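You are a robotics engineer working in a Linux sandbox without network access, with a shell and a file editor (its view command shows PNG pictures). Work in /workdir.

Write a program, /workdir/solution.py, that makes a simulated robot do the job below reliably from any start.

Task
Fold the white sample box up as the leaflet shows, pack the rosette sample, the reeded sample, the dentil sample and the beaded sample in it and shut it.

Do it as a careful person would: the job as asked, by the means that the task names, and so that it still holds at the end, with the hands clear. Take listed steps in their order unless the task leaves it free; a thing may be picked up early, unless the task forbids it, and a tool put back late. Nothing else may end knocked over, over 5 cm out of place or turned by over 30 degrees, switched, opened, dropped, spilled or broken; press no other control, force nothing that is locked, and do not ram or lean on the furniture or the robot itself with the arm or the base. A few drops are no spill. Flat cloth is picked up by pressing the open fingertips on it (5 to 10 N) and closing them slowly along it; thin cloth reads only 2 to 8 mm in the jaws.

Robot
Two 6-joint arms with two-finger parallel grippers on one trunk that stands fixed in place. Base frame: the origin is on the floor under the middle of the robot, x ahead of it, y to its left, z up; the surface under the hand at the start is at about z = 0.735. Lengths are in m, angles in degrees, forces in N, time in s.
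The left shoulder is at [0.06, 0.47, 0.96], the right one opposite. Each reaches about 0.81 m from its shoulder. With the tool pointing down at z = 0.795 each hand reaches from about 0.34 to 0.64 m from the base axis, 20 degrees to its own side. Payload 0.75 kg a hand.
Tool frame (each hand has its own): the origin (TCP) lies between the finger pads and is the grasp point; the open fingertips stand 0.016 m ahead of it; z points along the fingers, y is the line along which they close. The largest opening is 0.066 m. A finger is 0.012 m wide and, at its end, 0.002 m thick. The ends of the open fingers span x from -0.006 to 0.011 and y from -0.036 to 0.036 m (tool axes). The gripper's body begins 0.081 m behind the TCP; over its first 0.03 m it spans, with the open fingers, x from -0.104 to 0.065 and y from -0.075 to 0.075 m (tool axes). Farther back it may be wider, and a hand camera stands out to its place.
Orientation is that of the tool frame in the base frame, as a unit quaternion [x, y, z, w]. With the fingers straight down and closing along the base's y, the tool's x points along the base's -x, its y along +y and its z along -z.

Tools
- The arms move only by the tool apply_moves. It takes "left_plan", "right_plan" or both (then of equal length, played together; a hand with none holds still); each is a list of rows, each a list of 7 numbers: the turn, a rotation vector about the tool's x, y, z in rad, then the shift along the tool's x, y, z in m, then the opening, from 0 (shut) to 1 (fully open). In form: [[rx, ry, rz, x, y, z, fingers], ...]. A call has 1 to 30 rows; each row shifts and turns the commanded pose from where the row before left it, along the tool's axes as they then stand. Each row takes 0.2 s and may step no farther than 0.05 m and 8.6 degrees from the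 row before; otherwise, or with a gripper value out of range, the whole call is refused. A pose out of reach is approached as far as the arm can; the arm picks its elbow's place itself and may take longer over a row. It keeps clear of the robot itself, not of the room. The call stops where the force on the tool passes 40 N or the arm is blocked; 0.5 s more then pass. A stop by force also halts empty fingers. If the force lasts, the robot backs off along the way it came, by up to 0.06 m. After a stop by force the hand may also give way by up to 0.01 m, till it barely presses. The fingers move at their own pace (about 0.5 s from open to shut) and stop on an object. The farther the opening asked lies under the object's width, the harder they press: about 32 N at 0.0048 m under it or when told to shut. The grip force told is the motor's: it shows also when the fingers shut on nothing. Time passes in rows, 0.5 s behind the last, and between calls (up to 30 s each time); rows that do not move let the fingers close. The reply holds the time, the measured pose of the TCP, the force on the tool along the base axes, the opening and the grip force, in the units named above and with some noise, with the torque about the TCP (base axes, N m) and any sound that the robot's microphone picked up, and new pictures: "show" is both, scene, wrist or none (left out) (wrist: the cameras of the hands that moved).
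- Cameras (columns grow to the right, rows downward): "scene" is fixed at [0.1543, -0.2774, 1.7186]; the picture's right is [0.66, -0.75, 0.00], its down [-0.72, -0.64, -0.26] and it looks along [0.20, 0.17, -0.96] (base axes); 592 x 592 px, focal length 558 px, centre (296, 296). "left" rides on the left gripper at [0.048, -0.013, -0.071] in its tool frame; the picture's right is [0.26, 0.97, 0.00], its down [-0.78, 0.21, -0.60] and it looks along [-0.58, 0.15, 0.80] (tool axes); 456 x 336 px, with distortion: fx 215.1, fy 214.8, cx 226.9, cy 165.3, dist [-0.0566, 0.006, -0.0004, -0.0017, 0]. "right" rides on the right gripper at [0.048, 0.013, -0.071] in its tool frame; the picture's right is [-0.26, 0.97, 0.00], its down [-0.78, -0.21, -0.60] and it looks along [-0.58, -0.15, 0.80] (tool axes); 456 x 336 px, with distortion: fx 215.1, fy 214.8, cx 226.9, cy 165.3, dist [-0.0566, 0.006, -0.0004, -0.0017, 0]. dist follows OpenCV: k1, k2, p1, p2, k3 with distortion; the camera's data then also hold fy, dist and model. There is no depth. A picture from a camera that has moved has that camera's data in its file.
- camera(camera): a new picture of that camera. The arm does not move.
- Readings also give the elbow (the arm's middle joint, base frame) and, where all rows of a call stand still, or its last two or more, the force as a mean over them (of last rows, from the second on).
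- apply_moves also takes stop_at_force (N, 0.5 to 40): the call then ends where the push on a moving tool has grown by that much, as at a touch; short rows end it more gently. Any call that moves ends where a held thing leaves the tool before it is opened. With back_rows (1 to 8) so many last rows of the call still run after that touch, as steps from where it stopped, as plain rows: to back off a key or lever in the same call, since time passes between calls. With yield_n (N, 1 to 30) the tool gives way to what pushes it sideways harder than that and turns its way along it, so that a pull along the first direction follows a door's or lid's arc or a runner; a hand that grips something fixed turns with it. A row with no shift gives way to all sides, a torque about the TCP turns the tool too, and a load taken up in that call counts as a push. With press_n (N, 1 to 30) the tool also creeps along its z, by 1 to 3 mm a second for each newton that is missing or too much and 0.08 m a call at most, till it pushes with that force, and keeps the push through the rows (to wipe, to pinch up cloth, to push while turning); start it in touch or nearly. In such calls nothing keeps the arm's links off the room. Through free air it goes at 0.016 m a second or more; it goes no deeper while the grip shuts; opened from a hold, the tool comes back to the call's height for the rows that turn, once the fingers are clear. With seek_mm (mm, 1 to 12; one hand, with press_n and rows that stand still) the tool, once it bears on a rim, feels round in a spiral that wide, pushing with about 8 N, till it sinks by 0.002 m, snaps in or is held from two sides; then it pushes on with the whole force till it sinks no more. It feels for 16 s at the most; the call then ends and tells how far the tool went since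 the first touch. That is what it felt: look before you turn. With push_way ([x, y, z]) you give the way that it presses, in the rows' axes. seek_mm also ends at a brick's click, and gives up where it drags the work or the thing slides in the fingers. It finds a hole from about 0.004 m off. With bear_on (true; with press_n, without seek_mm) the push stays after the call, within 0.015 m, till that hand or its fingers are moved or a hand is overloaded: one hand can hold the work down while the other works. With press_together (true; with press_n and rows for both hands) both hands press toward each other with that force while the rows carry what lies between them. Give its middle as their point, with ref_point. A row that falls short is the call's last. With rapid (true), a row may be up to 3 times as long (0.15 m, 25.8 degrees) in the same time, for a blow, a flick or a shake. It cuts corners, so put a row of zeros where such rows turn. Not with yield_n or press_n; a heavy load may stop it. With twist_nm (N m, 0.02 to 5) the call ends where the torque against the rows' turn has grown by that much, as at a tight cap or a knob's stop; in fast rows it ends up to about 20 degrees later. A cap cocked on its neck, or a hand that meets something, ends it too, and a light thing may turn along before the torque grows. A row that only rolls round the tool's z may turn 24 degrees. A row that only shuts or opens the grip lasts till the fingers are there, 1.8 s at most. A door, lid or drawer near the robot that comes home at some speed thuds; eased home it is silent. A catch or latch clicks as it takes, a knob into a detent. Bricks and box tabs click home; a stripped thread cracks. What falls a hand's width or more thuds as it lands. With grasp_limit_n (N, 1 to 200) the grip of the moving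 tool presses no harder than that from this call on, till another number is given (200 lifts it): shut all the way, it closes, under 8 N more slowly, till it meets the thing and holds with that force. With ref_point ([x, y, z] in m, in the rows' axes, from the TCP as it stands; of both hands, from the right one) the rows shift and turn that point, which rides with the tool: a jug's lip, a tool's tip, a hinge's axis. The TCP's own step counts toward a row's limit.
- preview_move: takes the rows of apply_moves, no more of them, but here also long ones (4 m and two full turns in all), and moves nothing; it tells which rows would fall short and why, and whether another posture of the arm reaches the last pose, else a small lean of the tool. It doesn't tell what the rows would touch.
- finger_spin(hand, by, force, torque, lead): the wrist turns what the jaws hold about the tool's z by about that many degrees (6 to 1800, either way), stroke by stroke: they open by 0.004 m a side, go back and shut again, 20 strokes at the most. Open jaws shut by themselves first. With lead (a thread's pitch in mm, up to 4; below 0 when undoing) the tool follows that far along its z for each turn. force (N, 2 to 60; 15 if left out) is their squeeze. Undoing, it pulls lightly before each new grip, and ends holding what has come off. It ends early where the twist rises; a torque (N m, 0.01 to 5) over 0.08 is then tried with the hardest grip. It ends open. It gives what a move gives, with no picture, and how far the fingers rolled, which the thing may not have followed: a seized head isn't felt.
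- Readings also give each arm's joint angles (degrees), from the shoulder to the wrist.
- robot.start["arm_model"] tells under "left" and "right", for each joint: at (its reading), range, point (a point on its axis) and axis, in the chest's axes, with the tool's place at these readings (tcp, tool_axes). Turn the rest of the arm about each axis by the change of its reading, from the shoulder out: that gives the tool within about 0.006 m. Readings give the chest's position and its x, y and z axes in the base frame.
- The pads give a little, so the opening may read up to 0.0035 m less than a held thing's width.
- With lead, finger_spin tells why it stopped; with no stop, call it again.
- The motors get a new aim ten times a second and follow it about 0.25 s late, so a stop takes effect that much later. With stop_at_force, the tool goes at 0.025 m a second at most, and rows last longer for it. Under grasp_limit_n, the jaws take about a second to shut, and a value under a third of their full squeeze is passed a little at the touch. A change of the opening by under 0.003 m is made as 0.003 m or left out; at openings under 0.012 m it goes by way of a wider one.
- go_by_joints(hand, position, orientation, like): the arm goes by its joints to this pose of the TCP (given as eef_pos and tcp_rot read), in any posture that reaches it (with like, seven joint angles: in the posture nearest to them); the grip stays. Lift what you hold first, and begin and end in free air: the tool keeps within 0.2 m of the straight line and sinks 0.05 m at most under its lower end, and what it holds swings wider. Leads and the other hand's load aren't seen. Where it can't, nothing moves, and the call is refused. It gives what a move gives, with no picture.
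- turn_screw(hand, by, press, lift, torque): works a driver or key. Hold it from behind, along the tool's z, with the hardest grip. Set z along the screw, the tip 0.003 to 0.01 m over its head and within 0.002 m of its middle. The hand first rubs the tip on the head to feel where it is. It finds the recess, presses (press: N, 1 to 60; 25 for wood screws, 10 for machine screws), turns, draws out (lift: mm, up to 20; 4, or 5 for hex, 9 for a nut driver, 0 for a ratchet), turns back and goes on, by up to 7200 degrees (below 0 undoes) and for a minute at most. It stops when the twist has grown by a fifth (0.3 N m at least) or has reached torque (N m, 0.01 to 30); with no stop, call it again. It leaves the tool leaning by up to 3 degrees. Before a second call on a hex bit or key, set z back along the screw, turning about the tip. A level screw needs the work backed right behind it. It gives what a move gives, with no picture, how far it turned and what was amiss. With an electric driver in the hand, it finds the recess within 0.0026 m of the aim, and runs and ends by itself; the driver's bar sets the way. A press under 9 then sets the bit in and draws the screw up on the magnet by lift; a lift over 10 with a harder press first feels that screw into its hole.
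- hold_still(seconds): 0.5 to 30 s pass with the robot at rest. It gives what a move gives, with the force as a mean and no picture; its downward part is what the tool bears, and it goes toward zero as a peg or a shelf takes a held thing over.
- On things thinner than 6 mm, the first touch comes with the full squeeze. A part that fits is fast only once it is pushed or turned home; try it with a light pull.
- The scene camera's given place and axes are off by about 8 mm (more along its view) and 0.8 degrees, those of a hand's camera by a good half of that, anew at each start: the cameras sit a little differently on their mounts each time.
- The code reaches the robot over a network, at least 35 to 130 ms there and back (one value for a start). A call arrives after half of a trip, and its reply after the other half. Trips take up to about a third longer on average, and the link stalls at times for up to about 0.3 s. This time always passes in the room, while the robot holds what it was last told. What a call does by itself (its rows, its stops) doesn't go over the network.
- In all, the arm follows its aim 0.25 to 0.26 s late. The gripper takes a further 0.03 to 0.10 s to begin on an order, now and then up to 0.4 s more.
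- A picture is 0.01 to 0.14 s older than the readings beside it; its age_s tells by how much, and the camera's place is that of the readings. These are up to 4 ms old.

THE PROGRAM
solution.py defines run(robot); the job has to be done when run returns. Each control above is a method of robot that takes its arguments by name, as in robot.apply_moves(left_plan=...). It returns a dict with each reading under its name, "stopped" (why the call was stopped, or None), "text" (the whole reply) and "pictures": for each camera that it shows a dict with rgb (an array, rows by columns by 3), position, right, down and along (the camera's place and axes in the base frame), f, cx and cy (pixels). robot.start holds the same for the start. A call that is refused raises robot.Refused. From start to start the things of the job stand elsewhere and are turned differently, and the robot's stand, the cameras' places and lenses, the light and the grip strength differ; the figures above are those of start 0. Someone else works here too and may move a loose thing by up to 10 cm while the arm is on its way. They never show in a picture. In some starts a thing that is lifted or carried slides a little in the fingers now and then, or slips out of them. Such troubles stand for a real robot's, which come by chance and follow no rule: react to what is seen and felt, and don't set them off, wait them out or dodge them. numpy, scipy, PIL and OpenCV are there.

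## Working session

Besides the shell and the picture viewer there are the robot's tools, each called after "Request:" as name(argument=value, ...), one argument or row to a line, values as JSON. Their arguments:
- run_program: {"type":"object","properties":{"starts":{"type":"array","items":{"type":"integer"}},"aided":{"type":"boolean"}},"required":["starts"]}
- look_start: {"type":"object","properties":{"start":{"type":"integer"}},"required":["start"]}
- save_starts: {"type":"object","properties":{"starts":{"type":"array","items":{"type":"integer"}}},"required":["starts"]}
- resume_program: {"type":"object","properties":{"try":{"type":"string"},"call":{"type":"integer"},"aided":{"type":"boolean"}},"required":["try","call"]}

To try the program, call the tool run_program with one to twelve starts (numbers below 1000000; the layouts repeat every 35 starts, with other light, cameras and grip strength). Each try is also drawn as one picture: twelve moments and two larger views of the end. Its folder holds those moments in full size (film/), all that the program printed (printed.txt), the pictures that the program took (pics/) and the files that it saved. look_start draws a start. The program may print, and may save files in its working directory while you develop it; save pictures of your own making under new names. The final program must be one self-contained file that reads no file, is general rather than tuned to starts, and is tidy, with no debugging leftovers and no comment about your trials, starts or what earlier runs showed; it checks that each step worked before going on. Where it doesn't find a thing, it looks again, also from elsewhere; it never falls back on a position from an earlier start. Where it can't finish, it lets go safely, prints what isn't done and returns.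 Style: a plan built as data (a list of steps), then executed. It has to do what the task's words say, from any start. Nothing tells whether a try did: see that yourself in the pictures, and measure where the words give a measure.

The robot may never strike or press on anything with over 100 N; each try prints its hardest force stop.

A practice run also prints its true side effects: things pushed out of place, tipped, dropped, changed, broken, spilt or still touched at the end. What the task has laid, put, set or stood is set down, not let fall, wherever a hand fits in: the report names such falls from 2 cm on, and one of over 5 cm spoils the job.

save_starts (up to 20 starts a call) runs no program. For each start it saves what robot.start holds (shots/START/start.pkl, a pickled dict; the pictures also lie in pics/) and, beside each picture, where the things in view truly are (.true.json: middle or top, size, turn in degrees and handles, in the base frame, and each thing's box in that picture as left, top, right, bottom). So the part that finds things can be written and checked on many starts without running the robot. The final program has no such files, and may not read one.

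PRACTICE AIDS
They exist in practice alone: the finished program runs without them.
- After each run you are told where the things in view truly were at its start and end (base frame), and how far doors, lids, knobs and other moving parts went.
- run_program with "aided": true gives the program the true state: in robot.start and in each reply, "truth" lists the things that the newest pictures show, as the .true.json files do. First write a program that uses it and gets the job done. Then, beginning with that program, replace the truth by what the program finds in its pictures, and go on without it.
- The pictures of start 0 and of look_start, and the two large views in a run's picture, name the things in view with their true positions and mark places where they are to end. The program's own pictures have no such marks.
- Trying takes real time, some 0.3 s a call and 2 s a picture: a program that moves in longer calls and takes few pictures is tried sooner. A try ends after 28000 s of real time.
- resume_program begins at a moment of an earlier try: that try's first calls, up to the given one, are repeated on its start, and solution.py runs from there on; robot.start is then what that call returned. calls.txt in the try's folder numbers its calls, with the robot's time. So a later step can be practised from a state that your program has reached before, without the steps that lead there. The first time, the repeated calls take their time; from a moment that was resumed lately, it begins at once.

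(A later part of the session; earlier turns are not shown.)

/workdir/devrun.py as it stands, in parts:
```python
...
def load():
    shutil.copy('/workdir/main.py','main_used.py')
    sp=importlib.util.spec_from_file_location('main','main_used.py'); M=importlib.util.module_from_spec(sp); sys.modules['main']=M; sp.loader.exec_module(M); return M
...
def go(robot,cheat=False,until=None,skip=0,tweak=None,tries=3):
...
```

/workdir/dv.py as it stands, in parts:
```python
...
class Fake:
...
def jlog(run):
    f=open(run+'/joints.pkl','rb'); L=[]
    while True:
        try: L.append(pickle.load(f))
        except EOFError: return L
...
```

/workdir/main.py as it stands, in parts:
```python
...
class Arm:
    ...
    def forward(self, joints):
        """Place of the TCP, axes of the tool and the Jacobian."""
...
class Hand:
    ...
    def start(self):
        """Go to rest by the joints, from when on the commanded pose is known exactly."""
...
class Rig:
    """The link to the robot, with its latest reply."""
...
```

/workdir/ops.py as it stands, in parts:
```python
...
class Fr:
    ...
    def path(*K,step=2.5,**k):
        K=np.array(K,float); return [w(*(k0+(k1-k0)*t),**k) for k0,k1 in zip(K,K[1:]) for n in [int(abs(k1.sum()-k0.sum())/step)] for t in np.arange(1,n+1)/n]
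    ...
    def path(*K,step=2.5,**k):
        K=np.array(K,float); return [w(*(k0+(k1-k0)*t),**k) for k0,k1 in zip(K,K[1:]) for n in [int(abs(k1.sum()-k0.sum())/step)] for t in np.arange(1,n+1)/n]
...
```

```bash
cd /workdir; sed -n 40,100p runs/061_start201/calls.txt | tr '\n' ';'; echo; cat devrun.py; cat /tmp/wrapper.py; ls runs/061_start201/pics | head -30 | tr '\n' ' '
```

```text
40 83.8 s hold_still;41 83.9 s camera;42 88.5 s apply_moves;43 88.9 s camera;44 91.2 s apply_moves;45 92.3 s hold_still;46 92.4 s camera;47 93.8 s apply_moves;48 94.9 s hold_still;49 95.0 s camera;50 97.8 s apply_moves;51 99.2 s apply_moves;52 100.0 s apply_moves;53 100.8 s apply_moves;54 101.6 s apply_moves;55 102.5 s apply_moves;56 103.9 s apply_moves;57 104.7 s go_by_joints;58 107.1 s apply_moves;59 107.9 s go_by_joints;60 110.4 s apply_moves;61 111.5 s hold_still;62 111.6 s camera;63 113.8 s apply_moves;64 114.9 s hold_still;65 115.0 s camera;66 119.0 s apply_moves;67 120.5 s apply_moves;68 121.3 s apply_moves;69 122.0 s apply_moves;70 122.9 s apply_moves;71 123.7 s apply_moves;72 125.1 s apply_moves;73 125.9 s go_by_joints;74 128.3 s apply_moves;75 129.2 s go_by_joints;76 131.6 s apply_moves;77 132.7 s hold_still;78 132.8 s camera;79 135.0 s apply_moves;80 136.1 s hold_still;81 136.2 s camera;82 140.3 s apply_moves;83 141.7 s apply_moves;84 142.5 s apply_moves;85 143.3 s apply_moves;86 144.1 s apply_moves;87 145.0 s apply_moves;88 146.8 s apply_moves;89 150.1 s apply_moves;90 150.8 s apply_moves;91 153.5 s apply_moves;92 154.6 s hold_still;93 154.7 s camera;94 157.3 s apply_moves;95 159.5 s apply_moves;96 160.6 s hold_still;97 160.7 s camera;98 163.2 s apply_moves;99 166.0 s apply_moves;100 167.4 s apply_moves;
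"dev wrapper: logs, saves views and state, resumes"
import sys,os,glob,pickle,traceback,time,importlib.util,shutil,numpy as np
np.set_printoptions(precision=1,suppress=True,linewidth=200)
def load():
    shutil.copy('/workdir/main.py','main_used.py')
    sp=importlib.util.spec_from_file_location('main','main_used.py'); M=importlib.util.module_from_spec(sp); sys.modules['main']=M; sp.loader.exec_module(M); return M
class Proxy:
    def __init__(s,r): s._r=r; s.start=r.start; s.Refused=r.Refused; s.n=0; s.T={}; s.fresh=set(); s.job=None; s.f=open('log.txt','w'); s.jf=open('joints.pkl','wb'); s.upd(r.start); s.last=''; s.t=r.start.get('time_s',0)
    def upd(s,o):
        s.fresh=set()
        for t in o.get('truth',[]): n=t['name'].replace('white sample box','').strip() or 'box'; s.T[n]=t; s.fresh.add(n)
    def log(s,*a): print(*a,file=s.f,flush=True)
    def truth(s):
        ab=lambda n:''.join(w[0] for w in n.split()); b=s.T.get('box')
        if not b: return ''
        now={ab(n):round(t['now']) for n,t in s.T.items() if 'now' in t}; now['@']=f"{b['centre'][0]:.3f},{b['centre'][1]:.3f},{b['yaw']:.0f}"+(f",t{b['tilt']}" if b['tilt'] else '')
        for n,t in s.T.items():
            if 'sample' in n: now[n[:3] if n[0]!='s' else 'tray']=f"{t['centre'][0]:.3f},{t['centre'][1]:.3f},{t['centre'][2]:.3f},{t['yaw']:.0f}"+(f",t{t['tilt']}" if t['tilt'] else '')
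        old=s.last or {}; s.last=now
        return ' '.join(f'{k}={v}' for k,v in now.items() if old.get(k,0)!=v)
    def __getattr__(s,name):
        def call(**kw):
            o=getattr(s._r,name)(**kw); s.n+=1; s.upd(o); s.t=o.get('time_s',s.t)
            if name!='camera':
                fr=[f for f in traceback.extract_stack() if f.filename.endswith('main_used.py') and f.name not in('play','send','after_stop','move','attempt','run','wait')]
                txt=f"{s.n} {'>'.join(f.name for f in fr[-3:])}:{fr[-1].lineno if fr else ''}"
                if s.job:
                    rig=s.job.rig; keep=rig.reply; rig.reply=o
                    for h in(rig.left,rig.right):
                        if h.side+'_plan' in kw: txt+=f" {h.side[0].upper()} e{(h.fingertip()-h.fingertip(h.aim))*1e3} F{np.round(h.reading('contact_force')).astype(int)} op{h.opening*1e3:.1f}/{h.reading('finger_force'):.0f}"
                    pickle.dump((s.n,[f.name for f in fr],[dict(side=h.side,moved=h.side+'_plan' in kw,aim=h.aim,drift=h.drift,sent=h.sent,q=h.joints(),force=h.force,F=h.reading('contact_force'),tip=h.tip) for h in(rig.left,rig.right)]),s.jf); s.jf.flush()
                    rig.reply=keep
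                s.log(txt,'|',s.truth(),*(['STOP',o['stopped'][:110]] if o.get('stopped') else []),*[l[:260] for l in o['text'].split('\n') if 'heard' in l or 'short' in l])
            return o
        return call
def unpickle(M,f):
    class H(tuple):
        def __new__(c,*a): return M.Hold(*(a[:3]+a[4:] if len(a)==6 else a))
    class U(pickle.Unpickler):
        def find_class(s,m,n): return H if n=='Hold' else super().find_class(m,n)
    return U(open(f,'rb')).load()
def go(robot,cheat=False,until=None,skip=0,tweak=None,tries=3):
    M=load(); P=Proxy(robot); os.makedirs('views',exist_ok=True); os.makedirs('state',exist_ok=True); first=0
    k=os.path.basename(os.getcwd()).split('start')[1].split('_')[0]
    if robot.start.get('time_s',0)>0:
        c=[f for f in sorted(glob.glob(f'/workdir/runs/*_start{k}/state/*.pkl')) if abs(float(f.split('_')[-1][:-4])-robot.start['time_s'])<2]; c.sort(key=lambda f:-round(abs(float(f.split('_')[-1][:-4])-robot.start['time_s']),1)); P.log(robot.start['time_s'],c)
        first,P.n,P.T,job=unpickle(M,c[-1]); job.rig.robot=P; P.log('restored',c[-1]); first+=skip
        for a,v in vars(M.Job(type('R',(),{'start':pickle.load(open(f'/workdir/shots/0/start.pkl','rb'))}))).items(): vars(job).setdefault(a,v)
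    else: job=M.Job(P)
    P.job=job
    for h in(job.left,job.right): h.sent=M.Command(*h.sent[:2],h.order)
    if first>15 and not job.locked: job.locked=set(M.LOCKED); job.box=job.box.folded(M.LOCKED)
    a=job.box.angles
    if 'wall top' in a: a['inner wall']+=a.pop('wall top')
    def truebox(b):
        t=P.T['box']; g=getattr(job,'gauge',np.zeros(3)); return M.Box(*(np.r_[t['centre'][:2],t['yaw']]+g),{**b.angles,**{n:x['now']+(P.T.get('wall top',{'now':0})['now'] if n=='inner wall' else 0) for n,x in P.T.items() if 'now' in x}})
    pic=M.Bench.picture; V=M.View.__init__
    def init(s,picture,hand=None): V(s,picture,hand); s.raw=picture
    M.View.__init__=init
    def dump(view,kind,*more):
        h=view.hand; pickle.dump((view.raw,h and (h.side,view.joints,h.true,h.mount),P.T,P.fresh,*more),open(f'views/{P.n:04d}_{kind}.pkl','wb'))
    rb=M.Bench.read_box
    def read_box(s,views):
        doubtful=s.loose if len(views)>1 else {}; dump(views[-1],'box',(s.box.pose,s.box.angles),doubtful,[(v.raw,(v.hand.side,v.joints,v.hand.true,v.hand.mount)) for v in views[:-1]]); fit=rb(s,views); b=fit.box
        txt=f"  SEE {P.n} n{fit.matched} a{fit.agreement:.2f} {b.x:.3f},{b.y:.3f},{b.yaw:.1f} "+' '.join(f'{n}={b[n]:.0f}' for n in doubtful)
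        if 'box' in P.T:
            t=truebox(b); e=np.r_[(b.pose-t.pose)[:2]*1e3,M.wrap(b.yaw-t.yaw),[b[n]-t[n] for n in doubtful]]; txt+=f' err{e}'
            if np.abs(e).max()>5 or fit.matched<60 or fit.agreement<.65:
                txt+=' BAD'
                if cheat: fit=fit._replace(box=M.Box(*t.pose,{**s.box.angles,**{n:t[n] for n in doubtful}}),matched=200,agreement=1)
        P.log(txt); return fit
    M.Bench.read_box=read_box
    ft,fs=M.find_tray,M.find_sample
    def find_tray(view,*a):
        dump(view,'tray',a); p,sc=ft(view,*a); t=P.T.get('sample tray'); P.log(f'  TRAY {P.n} {p*[1e3,1e3,1]} s{sc:.2f}',t and (p[:2]-t['centre'][:2])*1e3); return p,sc
    def find_sample(view,name,*a):
        dump(view,name,a); p,sc=fs(view,name,*a); t=P.T.get(name+' sample'); P.log(f'  {name} {P.n} {p*[1e3,1e3,1]} s{sc:.2f}',t and ((p[:2]-t['centre'][:2])*1e3,round(M.wrap(2*(p[2]-t['yaw']))/2))); return p,sc
    M.find_tray,M.find_sample=find_tray,find_sample
    fr_=M.find_relief
    def find_relief(view,pat,mid):
        name=sys._getframe(1).f_locals['name']; dump(view,'relief',name,pat,mid); p,sc=fr_(view,pat,mid); t=P.T.get(name+' sample'); P.log(f'  RELIEF {name} {P.n} from {mid*[1e3,1e3,1]} {p*[1e3,1e3,1]} s{sc:.2f}',t and ((p[:2]-t['centre'][:2])*1e3,round(M.wrap(2*(p[2]-t['yaw']))/2),t['tilt'])); return p,sc
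    M.find_relief=find_relief
    fb=M.Bench.find_box
    def find_box(s):
        fb(s); t=P.T.get('box'); P.log('  FIND',[h and h.side for h in s.eyes],s.box.pose*[1e3,1e3,1],t and (t['centre'],t['yaw']))
    M.Bench.find_box=find_box
    ca=M.Bench.calibrate
    def calibrate(s,n):
        try: ca(s,n)
        finally:
            c=s.calibration
            if c.shots:
                if 'box' in P.T: s.gauge=s.box.pose-np.r_[P.T['box']['centre'][:2],P.T['box']['yaw']]; s.gauge[2]=M.wrap(s.gauge[2]); P.log('  gauge',s.gauge*[1e3,1e3,1])
                P.log('  CAL',c.solve().round(),s.box.pose*[1e3,1e3,1])
                for h,e in zip(c.hands,c.errors.reshape(2,18)*c.SPREAD): P.log('  ',h.side,np.degrees(e[:6]),'foot',e[6:9]*1e3,np.degrees(e[9:11]),'cam',h.mount[:3]*1e3,np.degrees(h.mount[3:]),'sag',np.degrees(h.sag).round(2).tolist())
    M.Bench.calibrate=calibrate
    if tweak: tweak(M,job,P)
    t0=time.time()
    i=first; fails=M.Counter()
    while i<(until or len(M.PLAN)):
        step=M.PLAN[i]
        rig=job.rig; keep=rig.reply; rig.robot=None; rig.reply={a:b for a,b in keep.items() if a not in('pictures','truth')}
        job.calibration=job.calibration or M.Calibration([job.left,job.right])
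        if i>2: job.calibration.shots=[]
        for sh in job.calibration.shots:
            for a in('colour','card','wood','raw','edges','normals','trees'): vars(sh[0]).pop(a,None)
        pickle.dump((i,P.n,P.T,job),open(f'state/{i:02d}_{P.n}_{P.t:.1f}.pkl','wb')); rig.robot=P; rig.reply=keep
        P.log(f'== {i} {step.name} call {P.n} t{P.t:.0f} real{time.time()-t0:.0f}')
        if M.attempt(job,step): i+=1; continue
        fails[i]+=1; P.log('TROUBLE')
        if fails[i]>=tries: print('FAILED',i,step.name); P.log('FAILED'); return
        i-=step.back
    if until is None: job.park(); print('done')
    else:
        rig=job.rig; rig.robot=None; rig.reply={a:b for a,b in rig.reply.items() if a not in('pictures','truth')}; job.calibration.shots=[]
        pickle.dump((until,P.n,P.T,job),open(f'state/{until:02d}_{P.n}_{P.t:.1f}.pkl','wb'))
    P.log(f'== end call {P.n} t{P.t:.0f} real{time.time()-t0:.0f}')

def drop_test(M,job,P):
    "practice only: let each sample go once over the box, to try the recovery"
    mv=M.Hand.move; done=set()
    def move(s,*ways,**o):
        fr=sys._getframe(1)
        if fr.f_code.co_name=='pack' and len(ways)==2 and 'stride' not in o and o.get('free') and fr.f_locals['name'] not in done:
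            done.add(fr.f_locals['name']); mid=ways[1].shifted(job.box.way(0,[-.04,-.02,0,0][len(done)-1]))
            mv(s,ways[0],mid); mv(s,M.replace(mid,opening=.06,rows=1)); raise M.Slipped('test drop')
        return mv(s,*ways,**o)
    M.Hand.move=move
import sys; sys.path.insert(0,'/workdir')
import devrun
def run(robot): devrun.go(robot,cheat=False)
000_left.json 000_left.png 000_right.json 000_right.png 000_scene.json 000_scene.png 003_scene.json 003_scene.png 007_left.json 007_left.png 010_left.json 010_left.png 014_left.json 014_left.png 018_left.json 018_left.png 022_left.json 022_left.png 026_left.json 026_left.png 031_right.json 031_right.png 035_right.json 035_right.png 039_right.json 039_right.png 043_right.json 043_right.png 047_right.json 047_right.png 
```

```bash
cd /workdir; sed -n 1,150p src/a_base.py
```

```text
"""Fold the white sample box as the leaflet shows, pack the four samples in it and shut it.

Lengths are in metres, angles in degrees (joint vectors in radians), forces in newtons.
The box's own frame has its origin under the middle of its base, u to its right, v toward the lid
and z up. Every hinge's angle is 0 in the flat blank and 90 in the finished box.
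"""
import re
from collections import Counter, namedtuple
from contextlib import contextmanager, suppress
from copy import copy
from dataclasses import dataclass, field, replace
from itertools import product

import cv2
import numpy as np
from scipy import ndimage
from scipy.optimize import approx_fprime
from scipy.spatial import cKDTree
from scipy.spatial.transform import Rotation

TABLE = 0.735
CARD = 0.003
WIDEST = 0.066
UP = np.array([0.0, 0.0, 1.0])


class Trouble(Exception):
    """Something did not go as it should; the step may be tried again."""


class Slipped(Trouble):
    """What the jaws held has left them."""


# ---------------------------------------------------------------------------------- geometry

def wrap(angle):
    return (angle + 180) % 360 - 180


def arrow(angle):
    """Unit vector in a plane."""
    return np.array([np.cos(np.radians(angle)), np.sin(np.radians(angle))])


def heading(azimuth):
    """Level unit vector."""
    return np.append(arrow(azimuth), 0)


def spin(axis, radians):
    """Rotation matrix about a unit axis."""
    x, y, z = axis
    k = np.array([[0, -z, y], [z, 0, -x], [-y, x, 0]])
    return np.eye(3) + np.sin(radians) * k + (1 - np.cos(radians)) * k @ k


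def yawed(angle):
    return spin(UP, np.radians(angle))


def rotvec(matrix):
    return Rotation.from_matrix(matrix).as_rotvec()


def turned(vector):
    return Rotation.from_rotvec(vector).as_matrix()


def steps(start, end, count):
    """Even steps from start (left out) to end."""
    return np.linspace(start, end, max(1, int(count)) + 1)[1:]


def tool(jaw, lean=0.0, toward=None):
    """Axes of a tool that points down, closes along azimuth jaw and leans toward an azimuth."""
    toward = jaw if toward is None else toward
    tilt = spin(heading(toward + 90), np.radians(lean))
    return tilt @ yawed(jaw - 90) @ np.diag([-1.0, 1.0, -1.0])


def outer_finger(azimuth):
    """Which finger (+1 or -1) of a leaning() tool stands toward the azimuth."""
    return 1 if abs(wrap(azimuth - 90)) <= 90 else -1


def leaning(azimuth, lean):
    """Axes of a tool that closes along an azimuth and leans toward it, its bracket ahead."""
    return tool(azimuth if outer_finger(azimuth) > 0 else azimuth + 180, lean, azimuth)


# ------------------------------------------------------------------------------------ motion

JOINTS = [0, 1, 3, 4, 5, 6]                                 # the readings that are real joints
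SLACK = np.radians([0.13, 0.7, 0.3, 0.15, 0.3, 0.23])       # lag of each joint from friction
SLACK_GAIN = np.radians(0.065)                              # and more of it for each N m of load
DROOP = np.radians([0, 0.19, 0.15, 0.65, 0.5, 0])           # for each N m of the arm's own weight
STIFFNESS = np.array([100.0, 140, 200, 40, 80, 20])         # N m per radian
FINGERTIP, PALM = np.array([0.0035, 0.0, 0.016]), np.array([-0.02, 0.0, -0.12])


class Arm:
    """Kinematics of one arm."""

    def __init__(self, start, side):
        model, chest = start["arm_model"][side], np.array(start["chest position"])
        axes = np.array(model["axis"])[JOINTS]
        self.axes = axes / np.linalg.norm(axes, axis=1, keepdims=True)
        self.points = np.array(model["point"])[JOINTS] + chest
        self.rest = np.radians(model["at"])[JOINTS]
        self.limits = np.radians(np.array(model["range"])[JOINTS])
        self.limits[2, 0] = np.radians(18)          # the robot can't steer an arm that is nearly stretched
        self.tcp = np.array(model["tcp"]) + chest
        self.tool = Rotation.from_matrix(np.array(model["tool_axes"]).T).as_matrix()

    def corrected(self, error):
        """The arm as it truly is, given its joints' zero errors and the shift and tilt of its foot."""
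        true, tilt, foot = copy(self), turned(error[9:12]), self.points[0]
        true.rest, true.axes, true.tool = self.rest - error[:6], self.axes @ tilt.T, tilt @ self.tool
        true.points, true.tcp = ((at - foot) @ tilt.T + foot + error[6:9] for at in (self.points, self.tcp))
        return true

    def forward(self, joints):
        """Place of the TCP, axes of the tool and the Jacobian."""
        turn, shift, axes, points = np.eye(3), np.zeros(3), [], []
        for axis, point, angle in zip(self.axes, self.points, joints - self.rest):
            axes.append(turn @ axis)
            points.append(turn @ point + shift)
            own = spin(axis, angle)
            shift, turn = shift + turn @ (point - own @ point), turn @ own
        place = turn @ self.tcp + shift
        return place, turn @ self.tool, np.hstack([np.cross(axes, place - points), axes]).T

    def inverse(self, place, axes, joints):
        """Joints near the given ones that reach a pose, or come close to it at the end of the reach."""
        weights = np.array([1, 1, 1, 0.15, 0.15, 0.15])
        for _ in range(30):
            at, frame, jacobian = self.forward(joints)
            error, jacobian = np.append(place - at, rotvec(axes @ frame.T)) * weights, jacobian * weights[:, None]
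            miss = np.linalg.norm(error)
            if miss < 1e-5:
                break
            step = np.linalg.solve(jacobian.T @ jacobian + (0.2 * miss + 1e-8) * np.eye(6), jacobian.T @ error)
            joints = joints + step
        if miss > 0.03:
            raise Trouble("a place is out of reach")
        return joints

    def torques(self, joints, force, point):
        """What the joints bear of a force on a point of the tool."""
```

```bash
cd /workdir; cat > solution.py <<'E'
import sys; sys.path.insert(0,'/workdir')
import devrun
def run(robot): devrun.go(robot,cheat=False,until=7 if 'start193' in __import__('os').getcwd() else 3)
E
python - <<'E'
import cv2,numpy as np
a=cv2.imread('runs/061_start201/film/02_100s.png'); print(a.shape)
b=cv2.imread('runs/061_start201/pics/049_right.png'); c=cv2.imread('runs/061_start201/pics/065_right.png')
H=max(a.shape[0],672); m=np.zeros((H,a.shape[1]+456,3),np.uint8); m[:a.shape[0],:a.shape[1]]=a; m[:336,a.shape[1]:]=b; m[336:672,a.shape[1]:]=c
cv2.imwrite('/tmp/t.png',m)
E
```

```text
(400, 640, 3)[ WARN:0@0.026] global loadsave.cpp:275 findDecoder imread_('runs/061_start201/pics/049_right.png'): can't open/read file: check file path/integrity
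[ WARN:0@0.026] global loadsave.cpp:275 findDecoder imread_('runs/061_start201/pics/065_right.png'): can't open/read file: check file path/integrity
Traceback (most recent call last):
  File "<stdin>", line 4, in <module>
TypeError: int() argument must be a string, a bytes-like object or a real number, not 'NoneType'
```

View /tmp/t.png

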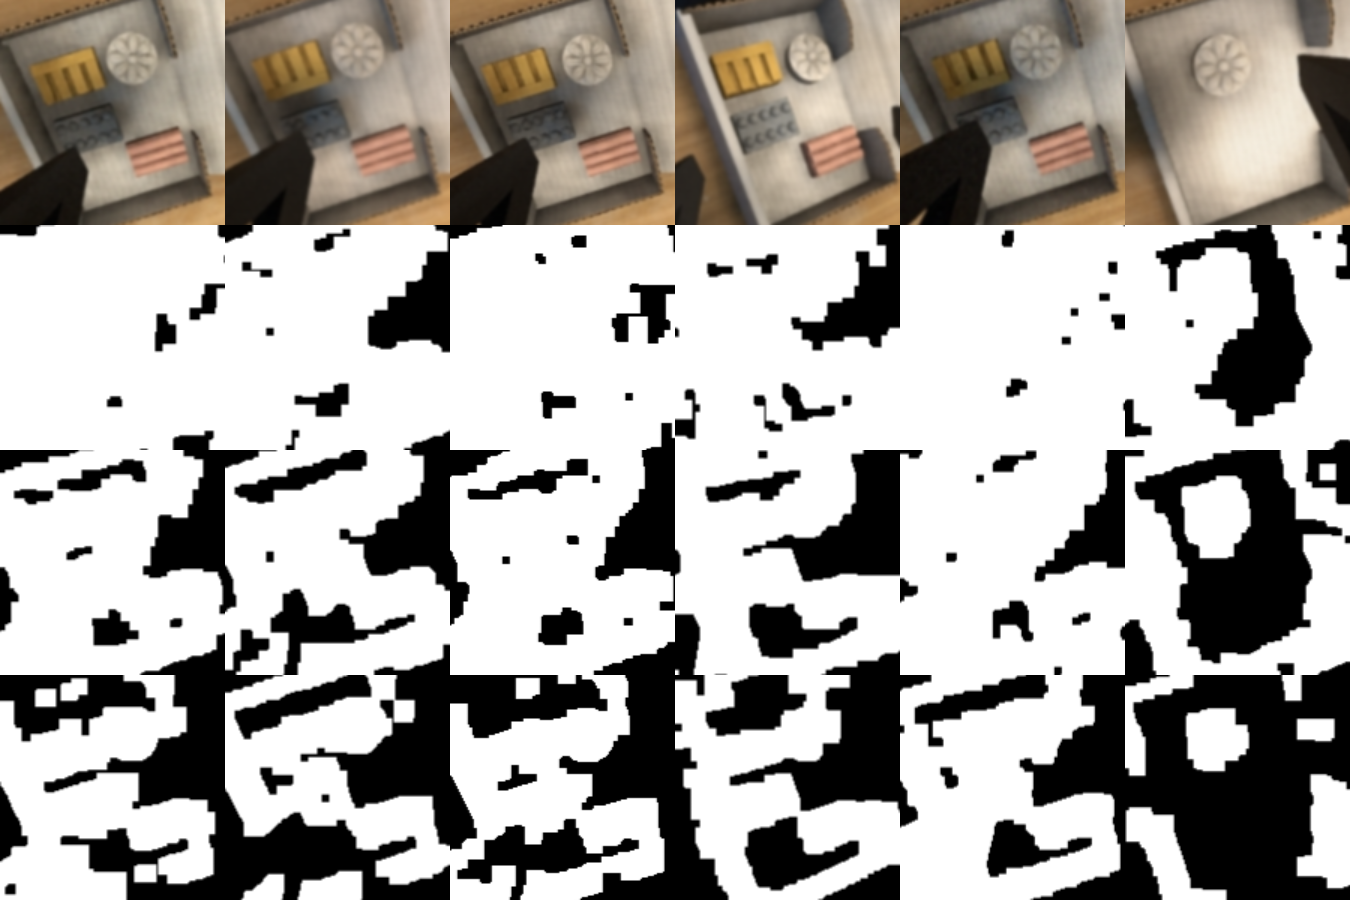

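Request:
run_program(
  starts=[201,193],
  aided=true,
)

```text
start 201: the program ran to its end; ended at 263 s after 131 calls; force stops 0; side effects: sample tray was pushed out of place; picture: runs/062_start201/film.png
truly, at the start (base frame, m): white sample box middle [0.322, 0.071, 0.736], turned -53.0 degrees; rosette sample middle [0.362, -0.261, 0.748], turned -55.0 degrees; white sample box inside top [0.323, 0.072, 0.738], turned -53.0 degrees; reeded sample middle [0.414, -0.335, 0.748], turned -51.0 degrees; dentil sample middle [0.431, -0.213, 0.748], turned -60.0 degrees; beaded sample middle [0.482, -0.287, 0.748], turned -52.0 degrees; sample tray middle [0.422, -0.274, 0.741], turned -55.0 degrees; white sample box front wall middle [0.246, 0.014, 0.736], turned to -0.0 degrees (shut 90.0, open 0.0); white sample box wall top middle [0.224, -0.002, 0.736], turned to -0.0 degrees (shut 90.0, open 0.0); white sample box right front ear middle [0.313, -0.079, 0.736], turned to -0.0 degrees (shut 90.0, open 0.0); white sample box inner wall middle [0.203, -0.018, 0.736], turned to 0.0 degrees (shut 90.0, open 0.0); white sample box right side middle [0.391, -0.021, 0.736], turned to 0.0 degrees (shut 90.0, open 0.0); white sample box left front ear middle [0.175, 0.105, 0.736], turned to -0.0 degrees (shut 90.0, open 0.0); white sample box left side middle [0.253, 0.163, 0.736], turned to 0.0 degrees (shut 90.0, open 0.0); white sample box back wall middle [0.398, 0.128, 0.736], turned to -0.0 degrees (shut 90.0, open 0.0); white sample box right back ear middle [0.466, 0.036, 0.736], turned to 0.0 degrees (shut 90.0, open 0.0)
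truly, at the end (base frame, m): white sample box middle [0.319, 0.038, 0.736], turned -91.0 degrees; rosette sample middle [0.36, -0.411, 0.748], turned -55.0 degrees; white sample box inside top [0.321, 0.038, 0.738], turned -91.0 degrees; reeded sample middle [0.411, -0.485, 0.748], turned -51.0 degrees; dentil sample middle [0.428, -0.363, 0.748], turned -60.0 degrees; beaded sample middle [0.48, -0.436, 0.748], turned -52.0 degrees; white sample box left side middle [0.321, 0.153, 0.737], turned to 0.4 degrees (shut 90.0, open 0.0); sample tray middle [0.42, -0.424, 0.741], turned -55.0 degrees; white sample box left back ear middle [0.416, 0.151, 0.737], turned to 0.2 degrees (shut 90.0, open 0.0); white sample box left front ear middle [0.224, 0.155, 0.737], turned to 0.3 degrees (shut 90.0, open 0.0); white sample box right side middle [0.317, -0.077, 0.737], turned to 0.2 degrees (shut 90.0, open 0.0); white sample box right back ear middle [0.412, -0.078, 0.737], turned to 0.2 degrees (shut 90.0, open 0.0); white sample box left lid wing middle [0.509, 0.14, 0.737], turned to 0.1 degrees (shut 90.0, open 0.0); white sample box right front ear middle [0.22, -0.075, 0.737], turned to 0.2 degrees (shut 90.0, open 0.0); white sample box back wall middle [0.415, 0.037, 0.736], turned to 0.0 degrees (shut 90.0, open 0.0); white sample box right lid wing middle [0.506, -0.07, 0.737], turned to 0.1 degrees (shut 90.0, open 0.0)
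truly, parts that move: white sample box front wall turns from 90 (shut) to 0 (open) degrees: -0 at the start, -0 to 0.2 on the way, 0.1 at the end; white sample box wall top turns from 90 (shut) to 0 (open) degrees: -0 at the start, -0 to -0 on the way, -0 at the end; white sample box right front ear turns from 90 (shut) to 0 (open) degrees: -0 at the start, -0 to 0.2 on the way, 0.2 at the end; white sample box inner wall turns from 90 (shut) to 0 (open) degrees: 0 at the start, 0 to 0 on the way, 0 at the end; white sample box right side turns from 90 (shut) to 0 (open) degrees: 0 at the start, 0 to 0.2 on the way, 0.2 at the end; white sample box left front ear turns from 90 (shut) to 0 (open) degrees: -0 at the start, -0 to 0.3 on the way, 0.3 at the end; white sample box left side turns from 90 (shut) to 0 (open) degrees: 0 at the start, 0 to 0.4 on the way, 0.4 at the end; white sample box back wall turns from 90 (shut) to 0 (open) degrees: -0 at the start, -0 to 0.1 on the way, 0 at the end

start 193: the program ran to its end; ended at 620 s after 321 calls; force stops 0; side effects: sample tray was pushed out of place; sample box is still touched; picture: runs/062_start193/film.png
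truly, at the start (base frame, m): white sample box middle [0.38, 0.21, 0.736], turned -8.0 degrees; rosette sample middle [0.391, -0.24, 0.748], turned 124.0 degrees; white sample box inside top [0.38, 0.212, 0.738], turned -8.0 degrees; reeded sample middle [0.341, -0.166, 0.748], turned 128.0 degrees; dentil sample middle [0.322, -0.288, 0.748], turned 119.0 degrees; beaded sample middle [0.271, -0.213, 0.748], turned 127.0 degrees; white sample box inner wall middle [0.359, 0.063, 0.736], turned to 0.0 degrees (shut 90.0, open 0.0); white sample box wall top middle [0.363, 0.09, 0.736], turned to -0.0 degrees (shut 90.0, open 0.0); white sample box front wall middle [0.366, 0.116, 0.736], turned to -0.0 degrees (shut 90.0, open 0.0); white sample box left front ear middle [0.252, 0.13, 0.736], turned to -0.0 degrees (shut 90.0, open 0.0); white sample box right front ear middle [0.48, 0.098, 0.736], turned to -0.0 degrees (shut 90.0, open 0.0); sample tray middle [0.331, -0.227, 0.741], turned 124.0 degrees; white sample box left side middle [0.266, 0.227, 0.736], turned to 0.0 degrees (shut 90.0, open 0.0); white sample box right side middle [0.494, 0.194, 0.736], turned to 0.0 degrees (shut 90.0, open 0.0); white sample box back wall middle [0.393, 0.305, 0.736], turned to -0.0 degrees (shut 90.0, open 0.0); white sample box left back ear middle [0.279, 0.32, 0.736], turned to 0.0 degrees (shut 90.0, open 0.0)
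truly, at the end (base frame, m): white sample box middle [0.317, -0.024, 0.736], turned -93.0 degrees; rosette sample middle [0.474, -0.438, 0.748], turned 124.0 degrees; white sample box inside top [0.318, -0.024, 0.738], turned -93.0 degrees; reeded sample middle [0.423, -0.363, 0.748], turned 128.0 degrees; dentil sample middle [0.404, -0.485, 0.748], turned 119.0 degrees; beaded sample middle [0.354, -0.41, 0.748], turned 127.0 degrees; white sample box left side middle [0.321, 0.07, 0.76], turned to 83.8 degrees (shut 90.0, open 0.0); white sample box back wall middle [0.412, -0.028, 0.736], turned to 0.1 degrees (shut 90.0, open 0.0); white sample box right side middle [0.313, -0.117, 0.76], turned to 84.8 degrees (shut 90.0, open 0.0); white sample box front wall middle [0.222, -0.019, 0.737], turned to 0.0 degrees (shut 90.0, open 0.0); white sample box wall top middle [0.195, -0.018, 0.737], turned to -0.1 degrees (shut 90.0, open 0.0); white sample box left back ear middle [0.415, 0.07, 0.759], turned to -8.3 degrees (shut 90.0, open 0.0); white sample box right back ear middle [0.407, -0.126, 0.759], turned to -11.1 degrees (shut 90.0, open 0.0); white sample box left front ear middle [0.224, 0.079, 0.759], turned to -8.3 degrees (shut 90.0, open 0.0); white sample box right front ear middle [0.216, -0.119, 0.759], turned to -11.1 degrees (shut 90.0, open 0.0); white sample box inner wall middle [0.168, -0.017, 0.737], turned to 0.0 degrees (shut 90.0, open 0.0)
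truly, parts that move: white sample box inner wall turns from 90 (shut) to 0 (open) degrees: 0 at the start, 0 to 0 on the way, 0 at the end; white sample box wall top turns from 90 (shut) to 0 (open) degrees: -0 at the start, -0.2 to -0 on the way, -0.1 at the end; white sample box front wall turns from 90 (shut) to 0 (open) degrees: -0 at the start, -0 to 0.4 on the way, 0 at the end; white sample box left front ear turns from 90 (shut) to 0 (open) degrees: -0 at the start, -23.9 to 0.3 on the way, -8.3 at the end; white sample box right front ear turns from 90 (shut) to 0 (open) degrees: -0 at the start, -29 to 0.4 on the way, -11.1 at the end; white sample box left side turns from 90 (shut) to 0 (open) degrees: 0 at the start, 0 to 144.8 on the way, 83.8 at the end; white sample box right side turns from 90 (shut) to 0 (open) degrees: 0 at the start, 0 to 146.7 on the way, 84.8 at the end; white sample box back wall turns from 90 (shut) to 0 (open) degrees: -0 at the start, -0.1 to 0.2 on the way, 0.1 at the end
```

```bash
cd /workdir; grep -n "== 1 " -A26 runs/062_start201/log.txt | cut -c1-200; grep -E "gauge|CAL|left \[|right \[" runs/062_start201/log.txt | cut -c1-220; grep -n "== 6 " -A60 runs/062_start193/log.txt | cut -c1-170; for r in runs/060_start*; do echo -n "${r: -3}: "; grep -E "drag>press:375" $r/log.txt | grep -o "[RL] e.*op" | sed 's/.*F/F/; s/ op//' | tr '\n' ' '; echo; done
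```

```text
37:== 1 draw the tray aside call 43 t96 real117
38-  TRAY 44 [ 414.8 -266.4  -55.5] s0.96 [-7.2  7.6]
39-45 view_of>picture>travel:360 R e[-0.5  0.8  0. ] F[-14  -1  -4] op66.1/0 | 
40-46 look_for_tray>view_of>picture:1011 | 
41-  TRAY 47 [ 421.  -278.1  -55.8] s0.92 [-1.  -4.1]
42-48 view_of>picture>travel:360 R e[ 0.2  1.3 -1. ] F[-14   0  -3] op66.1/0 | 
43-49 look_for_tray>view_of>picture:1011 | 
44-  TRAY 50 [ 422.4 -278.1  -56. ] s0.92 [ 0.4 -4.1]
45-51 drag>press>travel:360 R e[1.1 1.  0.2] F[5 1 5] op0.0/26 | 
46-52 move_tray>drag>press:373 R e[ 0.4  0.5 -0.6] F[2 1 4] op0.0/26 | 
47-53 move_tray>drag>press:375 R e[0.2 1.5 0.2] F[ 1  1 16] op0.0/25 | 
48-54 clear_bench>move_tray>drag:1129 R e[-0.4  4.   0.4] F[13  4  1] op0.0/25 | ros=0.360,-0.410,0.748,-55 ree=0.411,-0.484,0.748,-51 den=0.429,-0.362,0.748,-60 bea=0.480,-0.436,0.748,-52 tray=0.420,
49-55 move_tray>drag>lift:386 R e[-1.   0.9 -0.1] F[-4  1 -8] op0.0/25 | ros=0.360,-0.411,0.748,-55 ree=0.411,-0.485,0.748,-51 den=0.428,-0.363,0.748,-60 tray=0.420,-0.424,0.741,-55
50-56 view_of>picture>travel:360 R e[0.7 0.9 0.7] F[-1  2 -8] op66.1/0 | 
51-57 look_for_tray>view_of>picture:1011 | 
52-  TRAY 58 [ 417.7 -428.8  -56. ] s0.92 [-2.3 -4.8]
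53-== 2 lay the blank between the arms call 58 t116 real144
54-59 stage>park>travel:360 R e[ 1.1 -0.3  0.1] F[12  7  2] op66.1/0 | 
55-60 view_of>picture>travel:360 L e[0.6 1.7 1.3] F[-10  10  -4] op66.1/0 | 
56-61 look>view_of>picture:1011 | 
57-  SEE 62 n291 a0.99 0.323,0.069,-53.6  err[-0.  -0.1 -0. ]
58-63 park>park>travel:360 L e[ 0.3  1.7 -0.8] F[12 -8  0] op66.1/0 | 
59-64 drag>press>travel:360 L e[ 1.7 -0.6  2.3] F[-6  8  5] op0.0/23 | 
60-65 slide>drag>press:373 L e[ 0.5 -1.7  1.4] F[-8  6  6] op0.0/23 | 
61-66 drag>press>settle:342 L e[ 1.1 -0.9 -0. ] F[ 2 -3  4] op0.0/23 | 
62-67 slide>drag>press:375 L e[ 2.5 -1.2  0.6] F[ 0  2 17] op0.0/23 | @=0.323,0.070,-53
63-68 stage>slide>drag:1129 L e[5.1 4.5 0.7] F[-7 14 16] op0.0/23 | @=0.332,0.013,-53
  gauge [ 1.3 -2.2 -0.6]
  CAL [1. 1. 1. 0. 0. 1. 8. 0. 1. 3. 4. 6.] [323.3  68.8 -53.6]
   left [ 1.2 -0.2  0.3 -2.9 -1.6  0.8] foot [-0.1 -2.6  0.7] [0.2 0.1] cam [-7.4  3.8  3.5] [ 0.3  0.2 -0.1] sag [0.1, 0.14, -0.12, 0.1, -0.01, 0.01]
   right [ 0.6 -0.  -0.6 -3.5  1.6  0.9] foot [ 0.1  2.6 -1.3] [-0.3  0.2] cam [-1.7  5.1 -1.1] [0.2 0.  0. ] sag [0.01, 0.15, -0.01, -0.03, -0.02, 0.01]
  gauge [ 1.6 -2.1 -0.4]
  CAL [1. 1. 1. 2. 1. 1. 6. 1. 1. 2. 6. 9. 1. 0. 2. 1. 1. 1. 0. 5. 1. 1. 2. 2.] [320.6  35.9 -91.4]
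   left [ 1.2 -0.2  0.3 -2.9 -1.6  0.8] foot [-0.1 -2.6  0.6] [0.2 0.1] cam [-7.2  3.9  3.7] [ 0.3  0.2 -0.1] sag [0.01, -0.01, 0.01, 0.05, -0.1, 0.08]
   right [ 0.6 -0.2 -0.6 -3.5  1.6  1. ] foot [ 0.1  2.6 -1.9] [-0.4  0.2] cam [-1.7  5.4 -1.1] [ 0.3  0.  -0. ] sag [0.17, 0.41, -0.33, 0.06, 0.05, 0.27]
277:== 6 fold up the right side call 293 t558 real795
278-294 park>park>travel:360 L e[-1.5 -0.7 -2.1] F[11 -8  0] op65.7/0 | 
279-295 park>travel>lift:386 R e[0.4 1.7 1.7] F[-1  0 -7] op0.0/6 | @=0.317,-0.024,-93
280-296 park>park>travel:360 R e[-0.6 -1.5 -1.3] F[ 9  6 -2] op66.1/0 | 
281-297 view_of>picture>travel:360 L e[ 0.3 -0.   2.3] F[-14  20  -6] op65.7/0 | 
282-298 look>view_of>picture:1011 | 
283-  SEE 299 n324 a0.98 0.323,-0.021,-92.2  err[-0.2 -0.1  0.1]
284-300 stage>press>travel:360 L e[1.6 0.2 0.1] F[-8 12  4] op0.0/10 | 
285-301 fold_side>stage>press:373 L e[1.1 0.  1.4] F[-7 11  5] op0.0/10 | 
286-302 fold_side>stage>press:375 L e[ 1.5 -1.8  0.6] F[ 1 -1 18] op0.0/10 | 
287-303 view_of>picture>travel:360 R e[ 4.8  1.5 -0.4] F[ -9 -14  -3] op66.1/0 | 
288-304 look>view_of>picture:1011 | 
289-  SEE 305 n278 a0.94 0.323,-0.022,-92.2  err[ 0.3 -0.4  0.1]
290-306 sweep>approach>travel:360 R e[-1.6 -2.8  0.9] F[-7 -5  5] op20.1/0 | 
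291-307 fold_side>sweep>approach:366 R e[-2.4 -2.   1.5] F[-6 -3  7] op20.1/0 | 
292-308 sweep>approach>settle:342 R e[-1.   0.4 -0.4] F[-6 -3  7] op20.1/0 | 
293-309 fold_side>sweep:1333 R e[-0.2 -0.4 -1.2] F[-5 -5  6] op20.1/0 | rs=21
294-310 fold_side>sweep:1334 R e[ 0.7 -2.4  0.4] F[ -9 -18  17] op20.1/0 | rfe=-14 rs=143 rbe=-14
295-311 fold_side>sweep>settle:342 R e[ 0.9 -0.9 -1.3] F[-11 -20  16] op20.1/1 | rfe=-25 rs=146 rbe=-25
296-312 fold_side>sweep>settle:342 R e[ 0.7 -0.5 -1.5] F[ 6 -3 -2] op20.5/1 | rfe=-29 rs=147 rbe=-29
297-313 fold_side>sweep>settle:342 R e[ 0.8 -0.8 -0.8] F[ 5 -4 -4] op20.5/2 | rfe=-27 rs=146 rbe=-27
298-314 fold_side>sweep:1336 | rfe=-23 rs=144 rbe=-23
299-315 fold_side>sweep:1338 R e[-1.9 -1.4  2. ] F[ 7  8 -9] op20.1/0 | rfe=-11 rs=85 rbe=-11
300-316 view_of>picture>travel:360 R e[ 0.  -0.2 -0.2] F[ -8 -14  -4] op66.1/0 | 
301-317 look>view_of>picture:1011 | 
302-319 view_of>picture>travel:360 R e[0.5 1.2 1.9] F[12  8 -2] op66.1/0 | 
303-320 look>view_of>picture:1011 | 
304-  SEE 321 n502 a0.96 0.324,-0.021,-92.3 right side=88 err[ 1.  -0.1  0.1  3.7]
305-== end call 321 t620 real892
176: F[-4 -4 17] F[-2  3 16] F[-10  14  18] F[ 3  1 26] 
177: F[ 1  1 19] F[-4  4 17] F[-6  7 17] F[ 6  1 24] 
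178: F[ 3  1 16] F[-3  2 16] F[-10  12  18] F[-7  0 18] 
179: F[-4 -3 18] F[-9  3 17] F[-7 10 19] F[-10  13  18] F[-2 -2 20] 
180: F[ 1  2 21] F[-2  3  9] F[ 1  2 14] F[-1  0 14] 
182: F[ 4  3 17] F[-8  2 16] F[-3  5 14] F[-6  8 15] F[-2 -1 19] 
183: F[-7 -8 19] F[ 0  0 15] F[ 0  1 16] F[-1  1 22] 
185: F[-5 -5 19] F[-4  5 17] F[-2  3 14] F[ 4  2 20] 
186: F[-1 -1 16] F[-6  6 16] F[-3  4 16] F[-4 -1 24] 
187: F[ 4  0 20] F[-5  6 15] F[-9 -2 18] 
188: F[-2 -2 18] F[-6  5 12] F[-1  2 11] F[-12  -3  18] 
190: F[10 11 17] F[-3  3 12] F[-7  9 16] F[ 2 -1 14] 
```

```bash
cd /workdir; cat > solution.py <<'E'
def run(robot): print(robot.start['text'])
E
ls runs/061_start201/pics | grep png | sed -n 14,24p | tr '\n' ' '; python - <<'E'
import pickle,sys
sys.path.insert(0,'/workdir')
import main as M, numpy as np
from dv import *
rig=M.Rig(Fake(pickle.load(open('/workdir/shots/26/start.pkl','rb'))))
for n,fr,hs in jlog('runs/062_start201'):
    if n in(52,53): print(n,fr,rig.right.arm.forward(hs[1]['q'])[0],hs[1]['sent'].place)
E
```

```text
043_right.png 047_right.png 052_right.png 055_scene.png 058_right.png 062_right.png 077_right.png 081_right.png 096_right.png 100_right.png 114_right.png 52 ['clear_bench', 'move_tray', 'drag', 'press'] [ 0.426 -0.274  0.762] [ 0.426 -0.273  0.788]
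53 ['clear_bench', 'move_tray', 'drag', 'press'] [ 0.426 -0.273  0.757] [ 0.426 -0.273  0.764]
```

Request:
resume_program(
  try="061_start201",
  call=55,
)

```text
start 201: the program ran to its end; ended at 102 s after 0 calls; force stops 0; side effects: sample beaded is still touched; picture: runs/063_start201/film.png
truly, at the start (base frame, m): white sample box middle [0.322, 0.071, 0.736], turned -53.0 degrees; rosette sample middle [0.362, -0.261, 0.748], turned -55.0 degrees; white sample box inside top [0.323, 0.072, 0.738], turned -53.0 degrees; reeded sample middle [0.414, -0.335, 0.748], turned -51.0 degrees; dentil sample middle [0.431, -0.213, 0.748], turned -60.0 degrees; beaded sample middle [0.482, -0.287, 0.748], turned -52.0 degrees; sample tray middle [0.422, -0.274, 0.741], turned -55.0 degrees; white sample box front wall middle [0.246, 0.014, 0.736], turned to -0.0 degrees (shut 90.0, open 0.0); white sample box wall top middle [0.224, -0.002, 0.736], turned to -0.0 degrees (shut 90.0, open 0.0); white sample box right front ear middle [0.313, -0.079, 0.736], turned to -0.0 degrees (shut 90.0, open 0.0); white sample box inner wall middle [0.203, -0.018, 0.736], turned to 0.0 degrees (shut 90.0, open 0.0); white sample box right side middle [0.391, -0.021, 0.736], turned to 0.0 degrees (shut 90.0, open 0.0); white sample box left front ear middle [0.175, 0.105, 0.736], turned to -0.0 degrees (shut 90.0, open 0.0); white sample box left side middle [0.253, 0.163, 0.736], turned to 0.0 degrees (shut 90.0, open 0.0); white sample box back wall middle [0.398, 0.128, 0.736], turned to -0.0 degrees (shut 90.0, open 0.0); white sample box right back ear middle [0.466, 0.036, 0.736], turned to 0.0 degrees (shut 90.0, open 0.0)
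truly, at the end (base frame, m): white sample box middle [0.322, 0.071, 0.736], turned -53.0 degrees; rosette sample middle [0.362, -0.261, 0.748], turned -55.0 degrees; white sample box inside top [0.323, 0.072, 0.738], turned -53.0 degrees; reeded sample middle [0.414, -0.335, 0.748], turned -51.0 degrees; dentil sample middle [0.431, -0.213, 0.748], turned -60.0 degrees; beaded sample middle [0.458, -0.281, 0.748], turned -50.0 degrees; sample tray middle [0.423, -0.274, 0.741], turned -55.0 degrees; white sample box left back ear middle [0.329, 0.22, 0.736], turned to 0.0 degrees (shut 90.0, open 0.0); white sample box left lid wing middle [0.41, 0.268, 0.736], turned to 0.0 degrees (shut 90.0, open 0.0); white sample box right front ear middle [0.313, -0.079, 0.736], turned to -0.0 degrees (shut 90.0, open 0.0); white sample box right side middle [0.391, -0.021, 0.736], turned to 0.0 degrees (shut 90.0, open 0.0); white sample box left side middle [0.253, 0.163, 0.736], turned to 0.0 degrees (shut 90.0, open 0.0); white sample box back wall middle [0.398, 0.128, 0.736], turned to -0.0 degrees (shut 90.0, open 0.0); white sample box lid middle [0.47, 0.182, 0.736], turned to 0.0 degrees (shut 90.0, open 0.0); white sample box lid flap middle [0.539, 0.233, 0.736], turned to 0.0 degrees (shut 90.0, open 0.0); white sample box right back ear middle [0.466, 0.036, 0.736], turned to 0.0 degrees (shut 90.0, open 0.0)
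truly, parts that move: white sample box front wall turns from 90 (shut) to 0 (open) degrees: -0 at the start, -0 to -0 on the way, -0 at the end; white sample box wall top turns from 90 (shut) to 0 (open) degrees: -0 at the start, -0 to -0 on the way, -0 at the end; white sample box right front ear turns from 90 (shut) to 0 (open) degrees: -0 at the start, -0 to -0 on the way, -0 at the end; white sample box inner wall turns from 90 (shut) to 0 (open) degrees: 0 at the start, 0 to 0 on the way, 0 at the end; white sample box right side turns from 90 (shut) to 0 (open) degrees: 0 at the start, 0 to 0 on the way, 0 at the end; white sample box left front ear turns from 90 (shut) to 0 (open) degrees: -0 at the start, -0 to -0 on the way, -0 at the end; white sample box left side turns from 90 (shut) to 0 (open) degrees: 0 at the start, 0 to 0 on the way, 0 at the end; white sample box back wall turns from 90 (shut) to 0 (open) degrees: -0 at the start, -0 to -0 on the way, -0 at the end
time_s: 102.5
left_eef_pos: [0.3257, 0.2947, 0.9452]
left_tcp_rot: [-0.004, 1.0, -0.016, -0.017]
left_contact_force: [3.1, -0.9, -0.8]
left_ft_torque: [0.01, 0.02, 0.01]
left_opening: 0.0661
left_finger_force: 0.0
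left_joint angles: [31.8, -2.8, 0.0, 115.9, 2.8, 67.6, 31.1]
left_elbow: [0.0983, 0.4461, 1.2629]
right_eef_pos: [0.4306, -0.2724, 0.774]
right_tcp_rot: [-0.24, 0.97, 0.028, 0.023]
right_contact_force: [2.5, 0.4, 30.6]
right_ft_torque: [-0.35, 0.34, 0.19]
right_opening: 0.0
right_finger_force: 25.2
right_joint angles: [26.8, 30.0, 0.0, 106.4, 4.0, 40.6, -3.9]
right_elbow: [0.2399, -0.3791, 1.1901]
right joints allow a turn about the tool's z of: [180.0, -170.0]
chest position: [-0.0005, 0.0002, 0.96]
chest axes: [[1.0, 0.0, 0.0004], [0.0, 1.0, -0.0003], [-0.0004, 0.0003, 1.0]]
```

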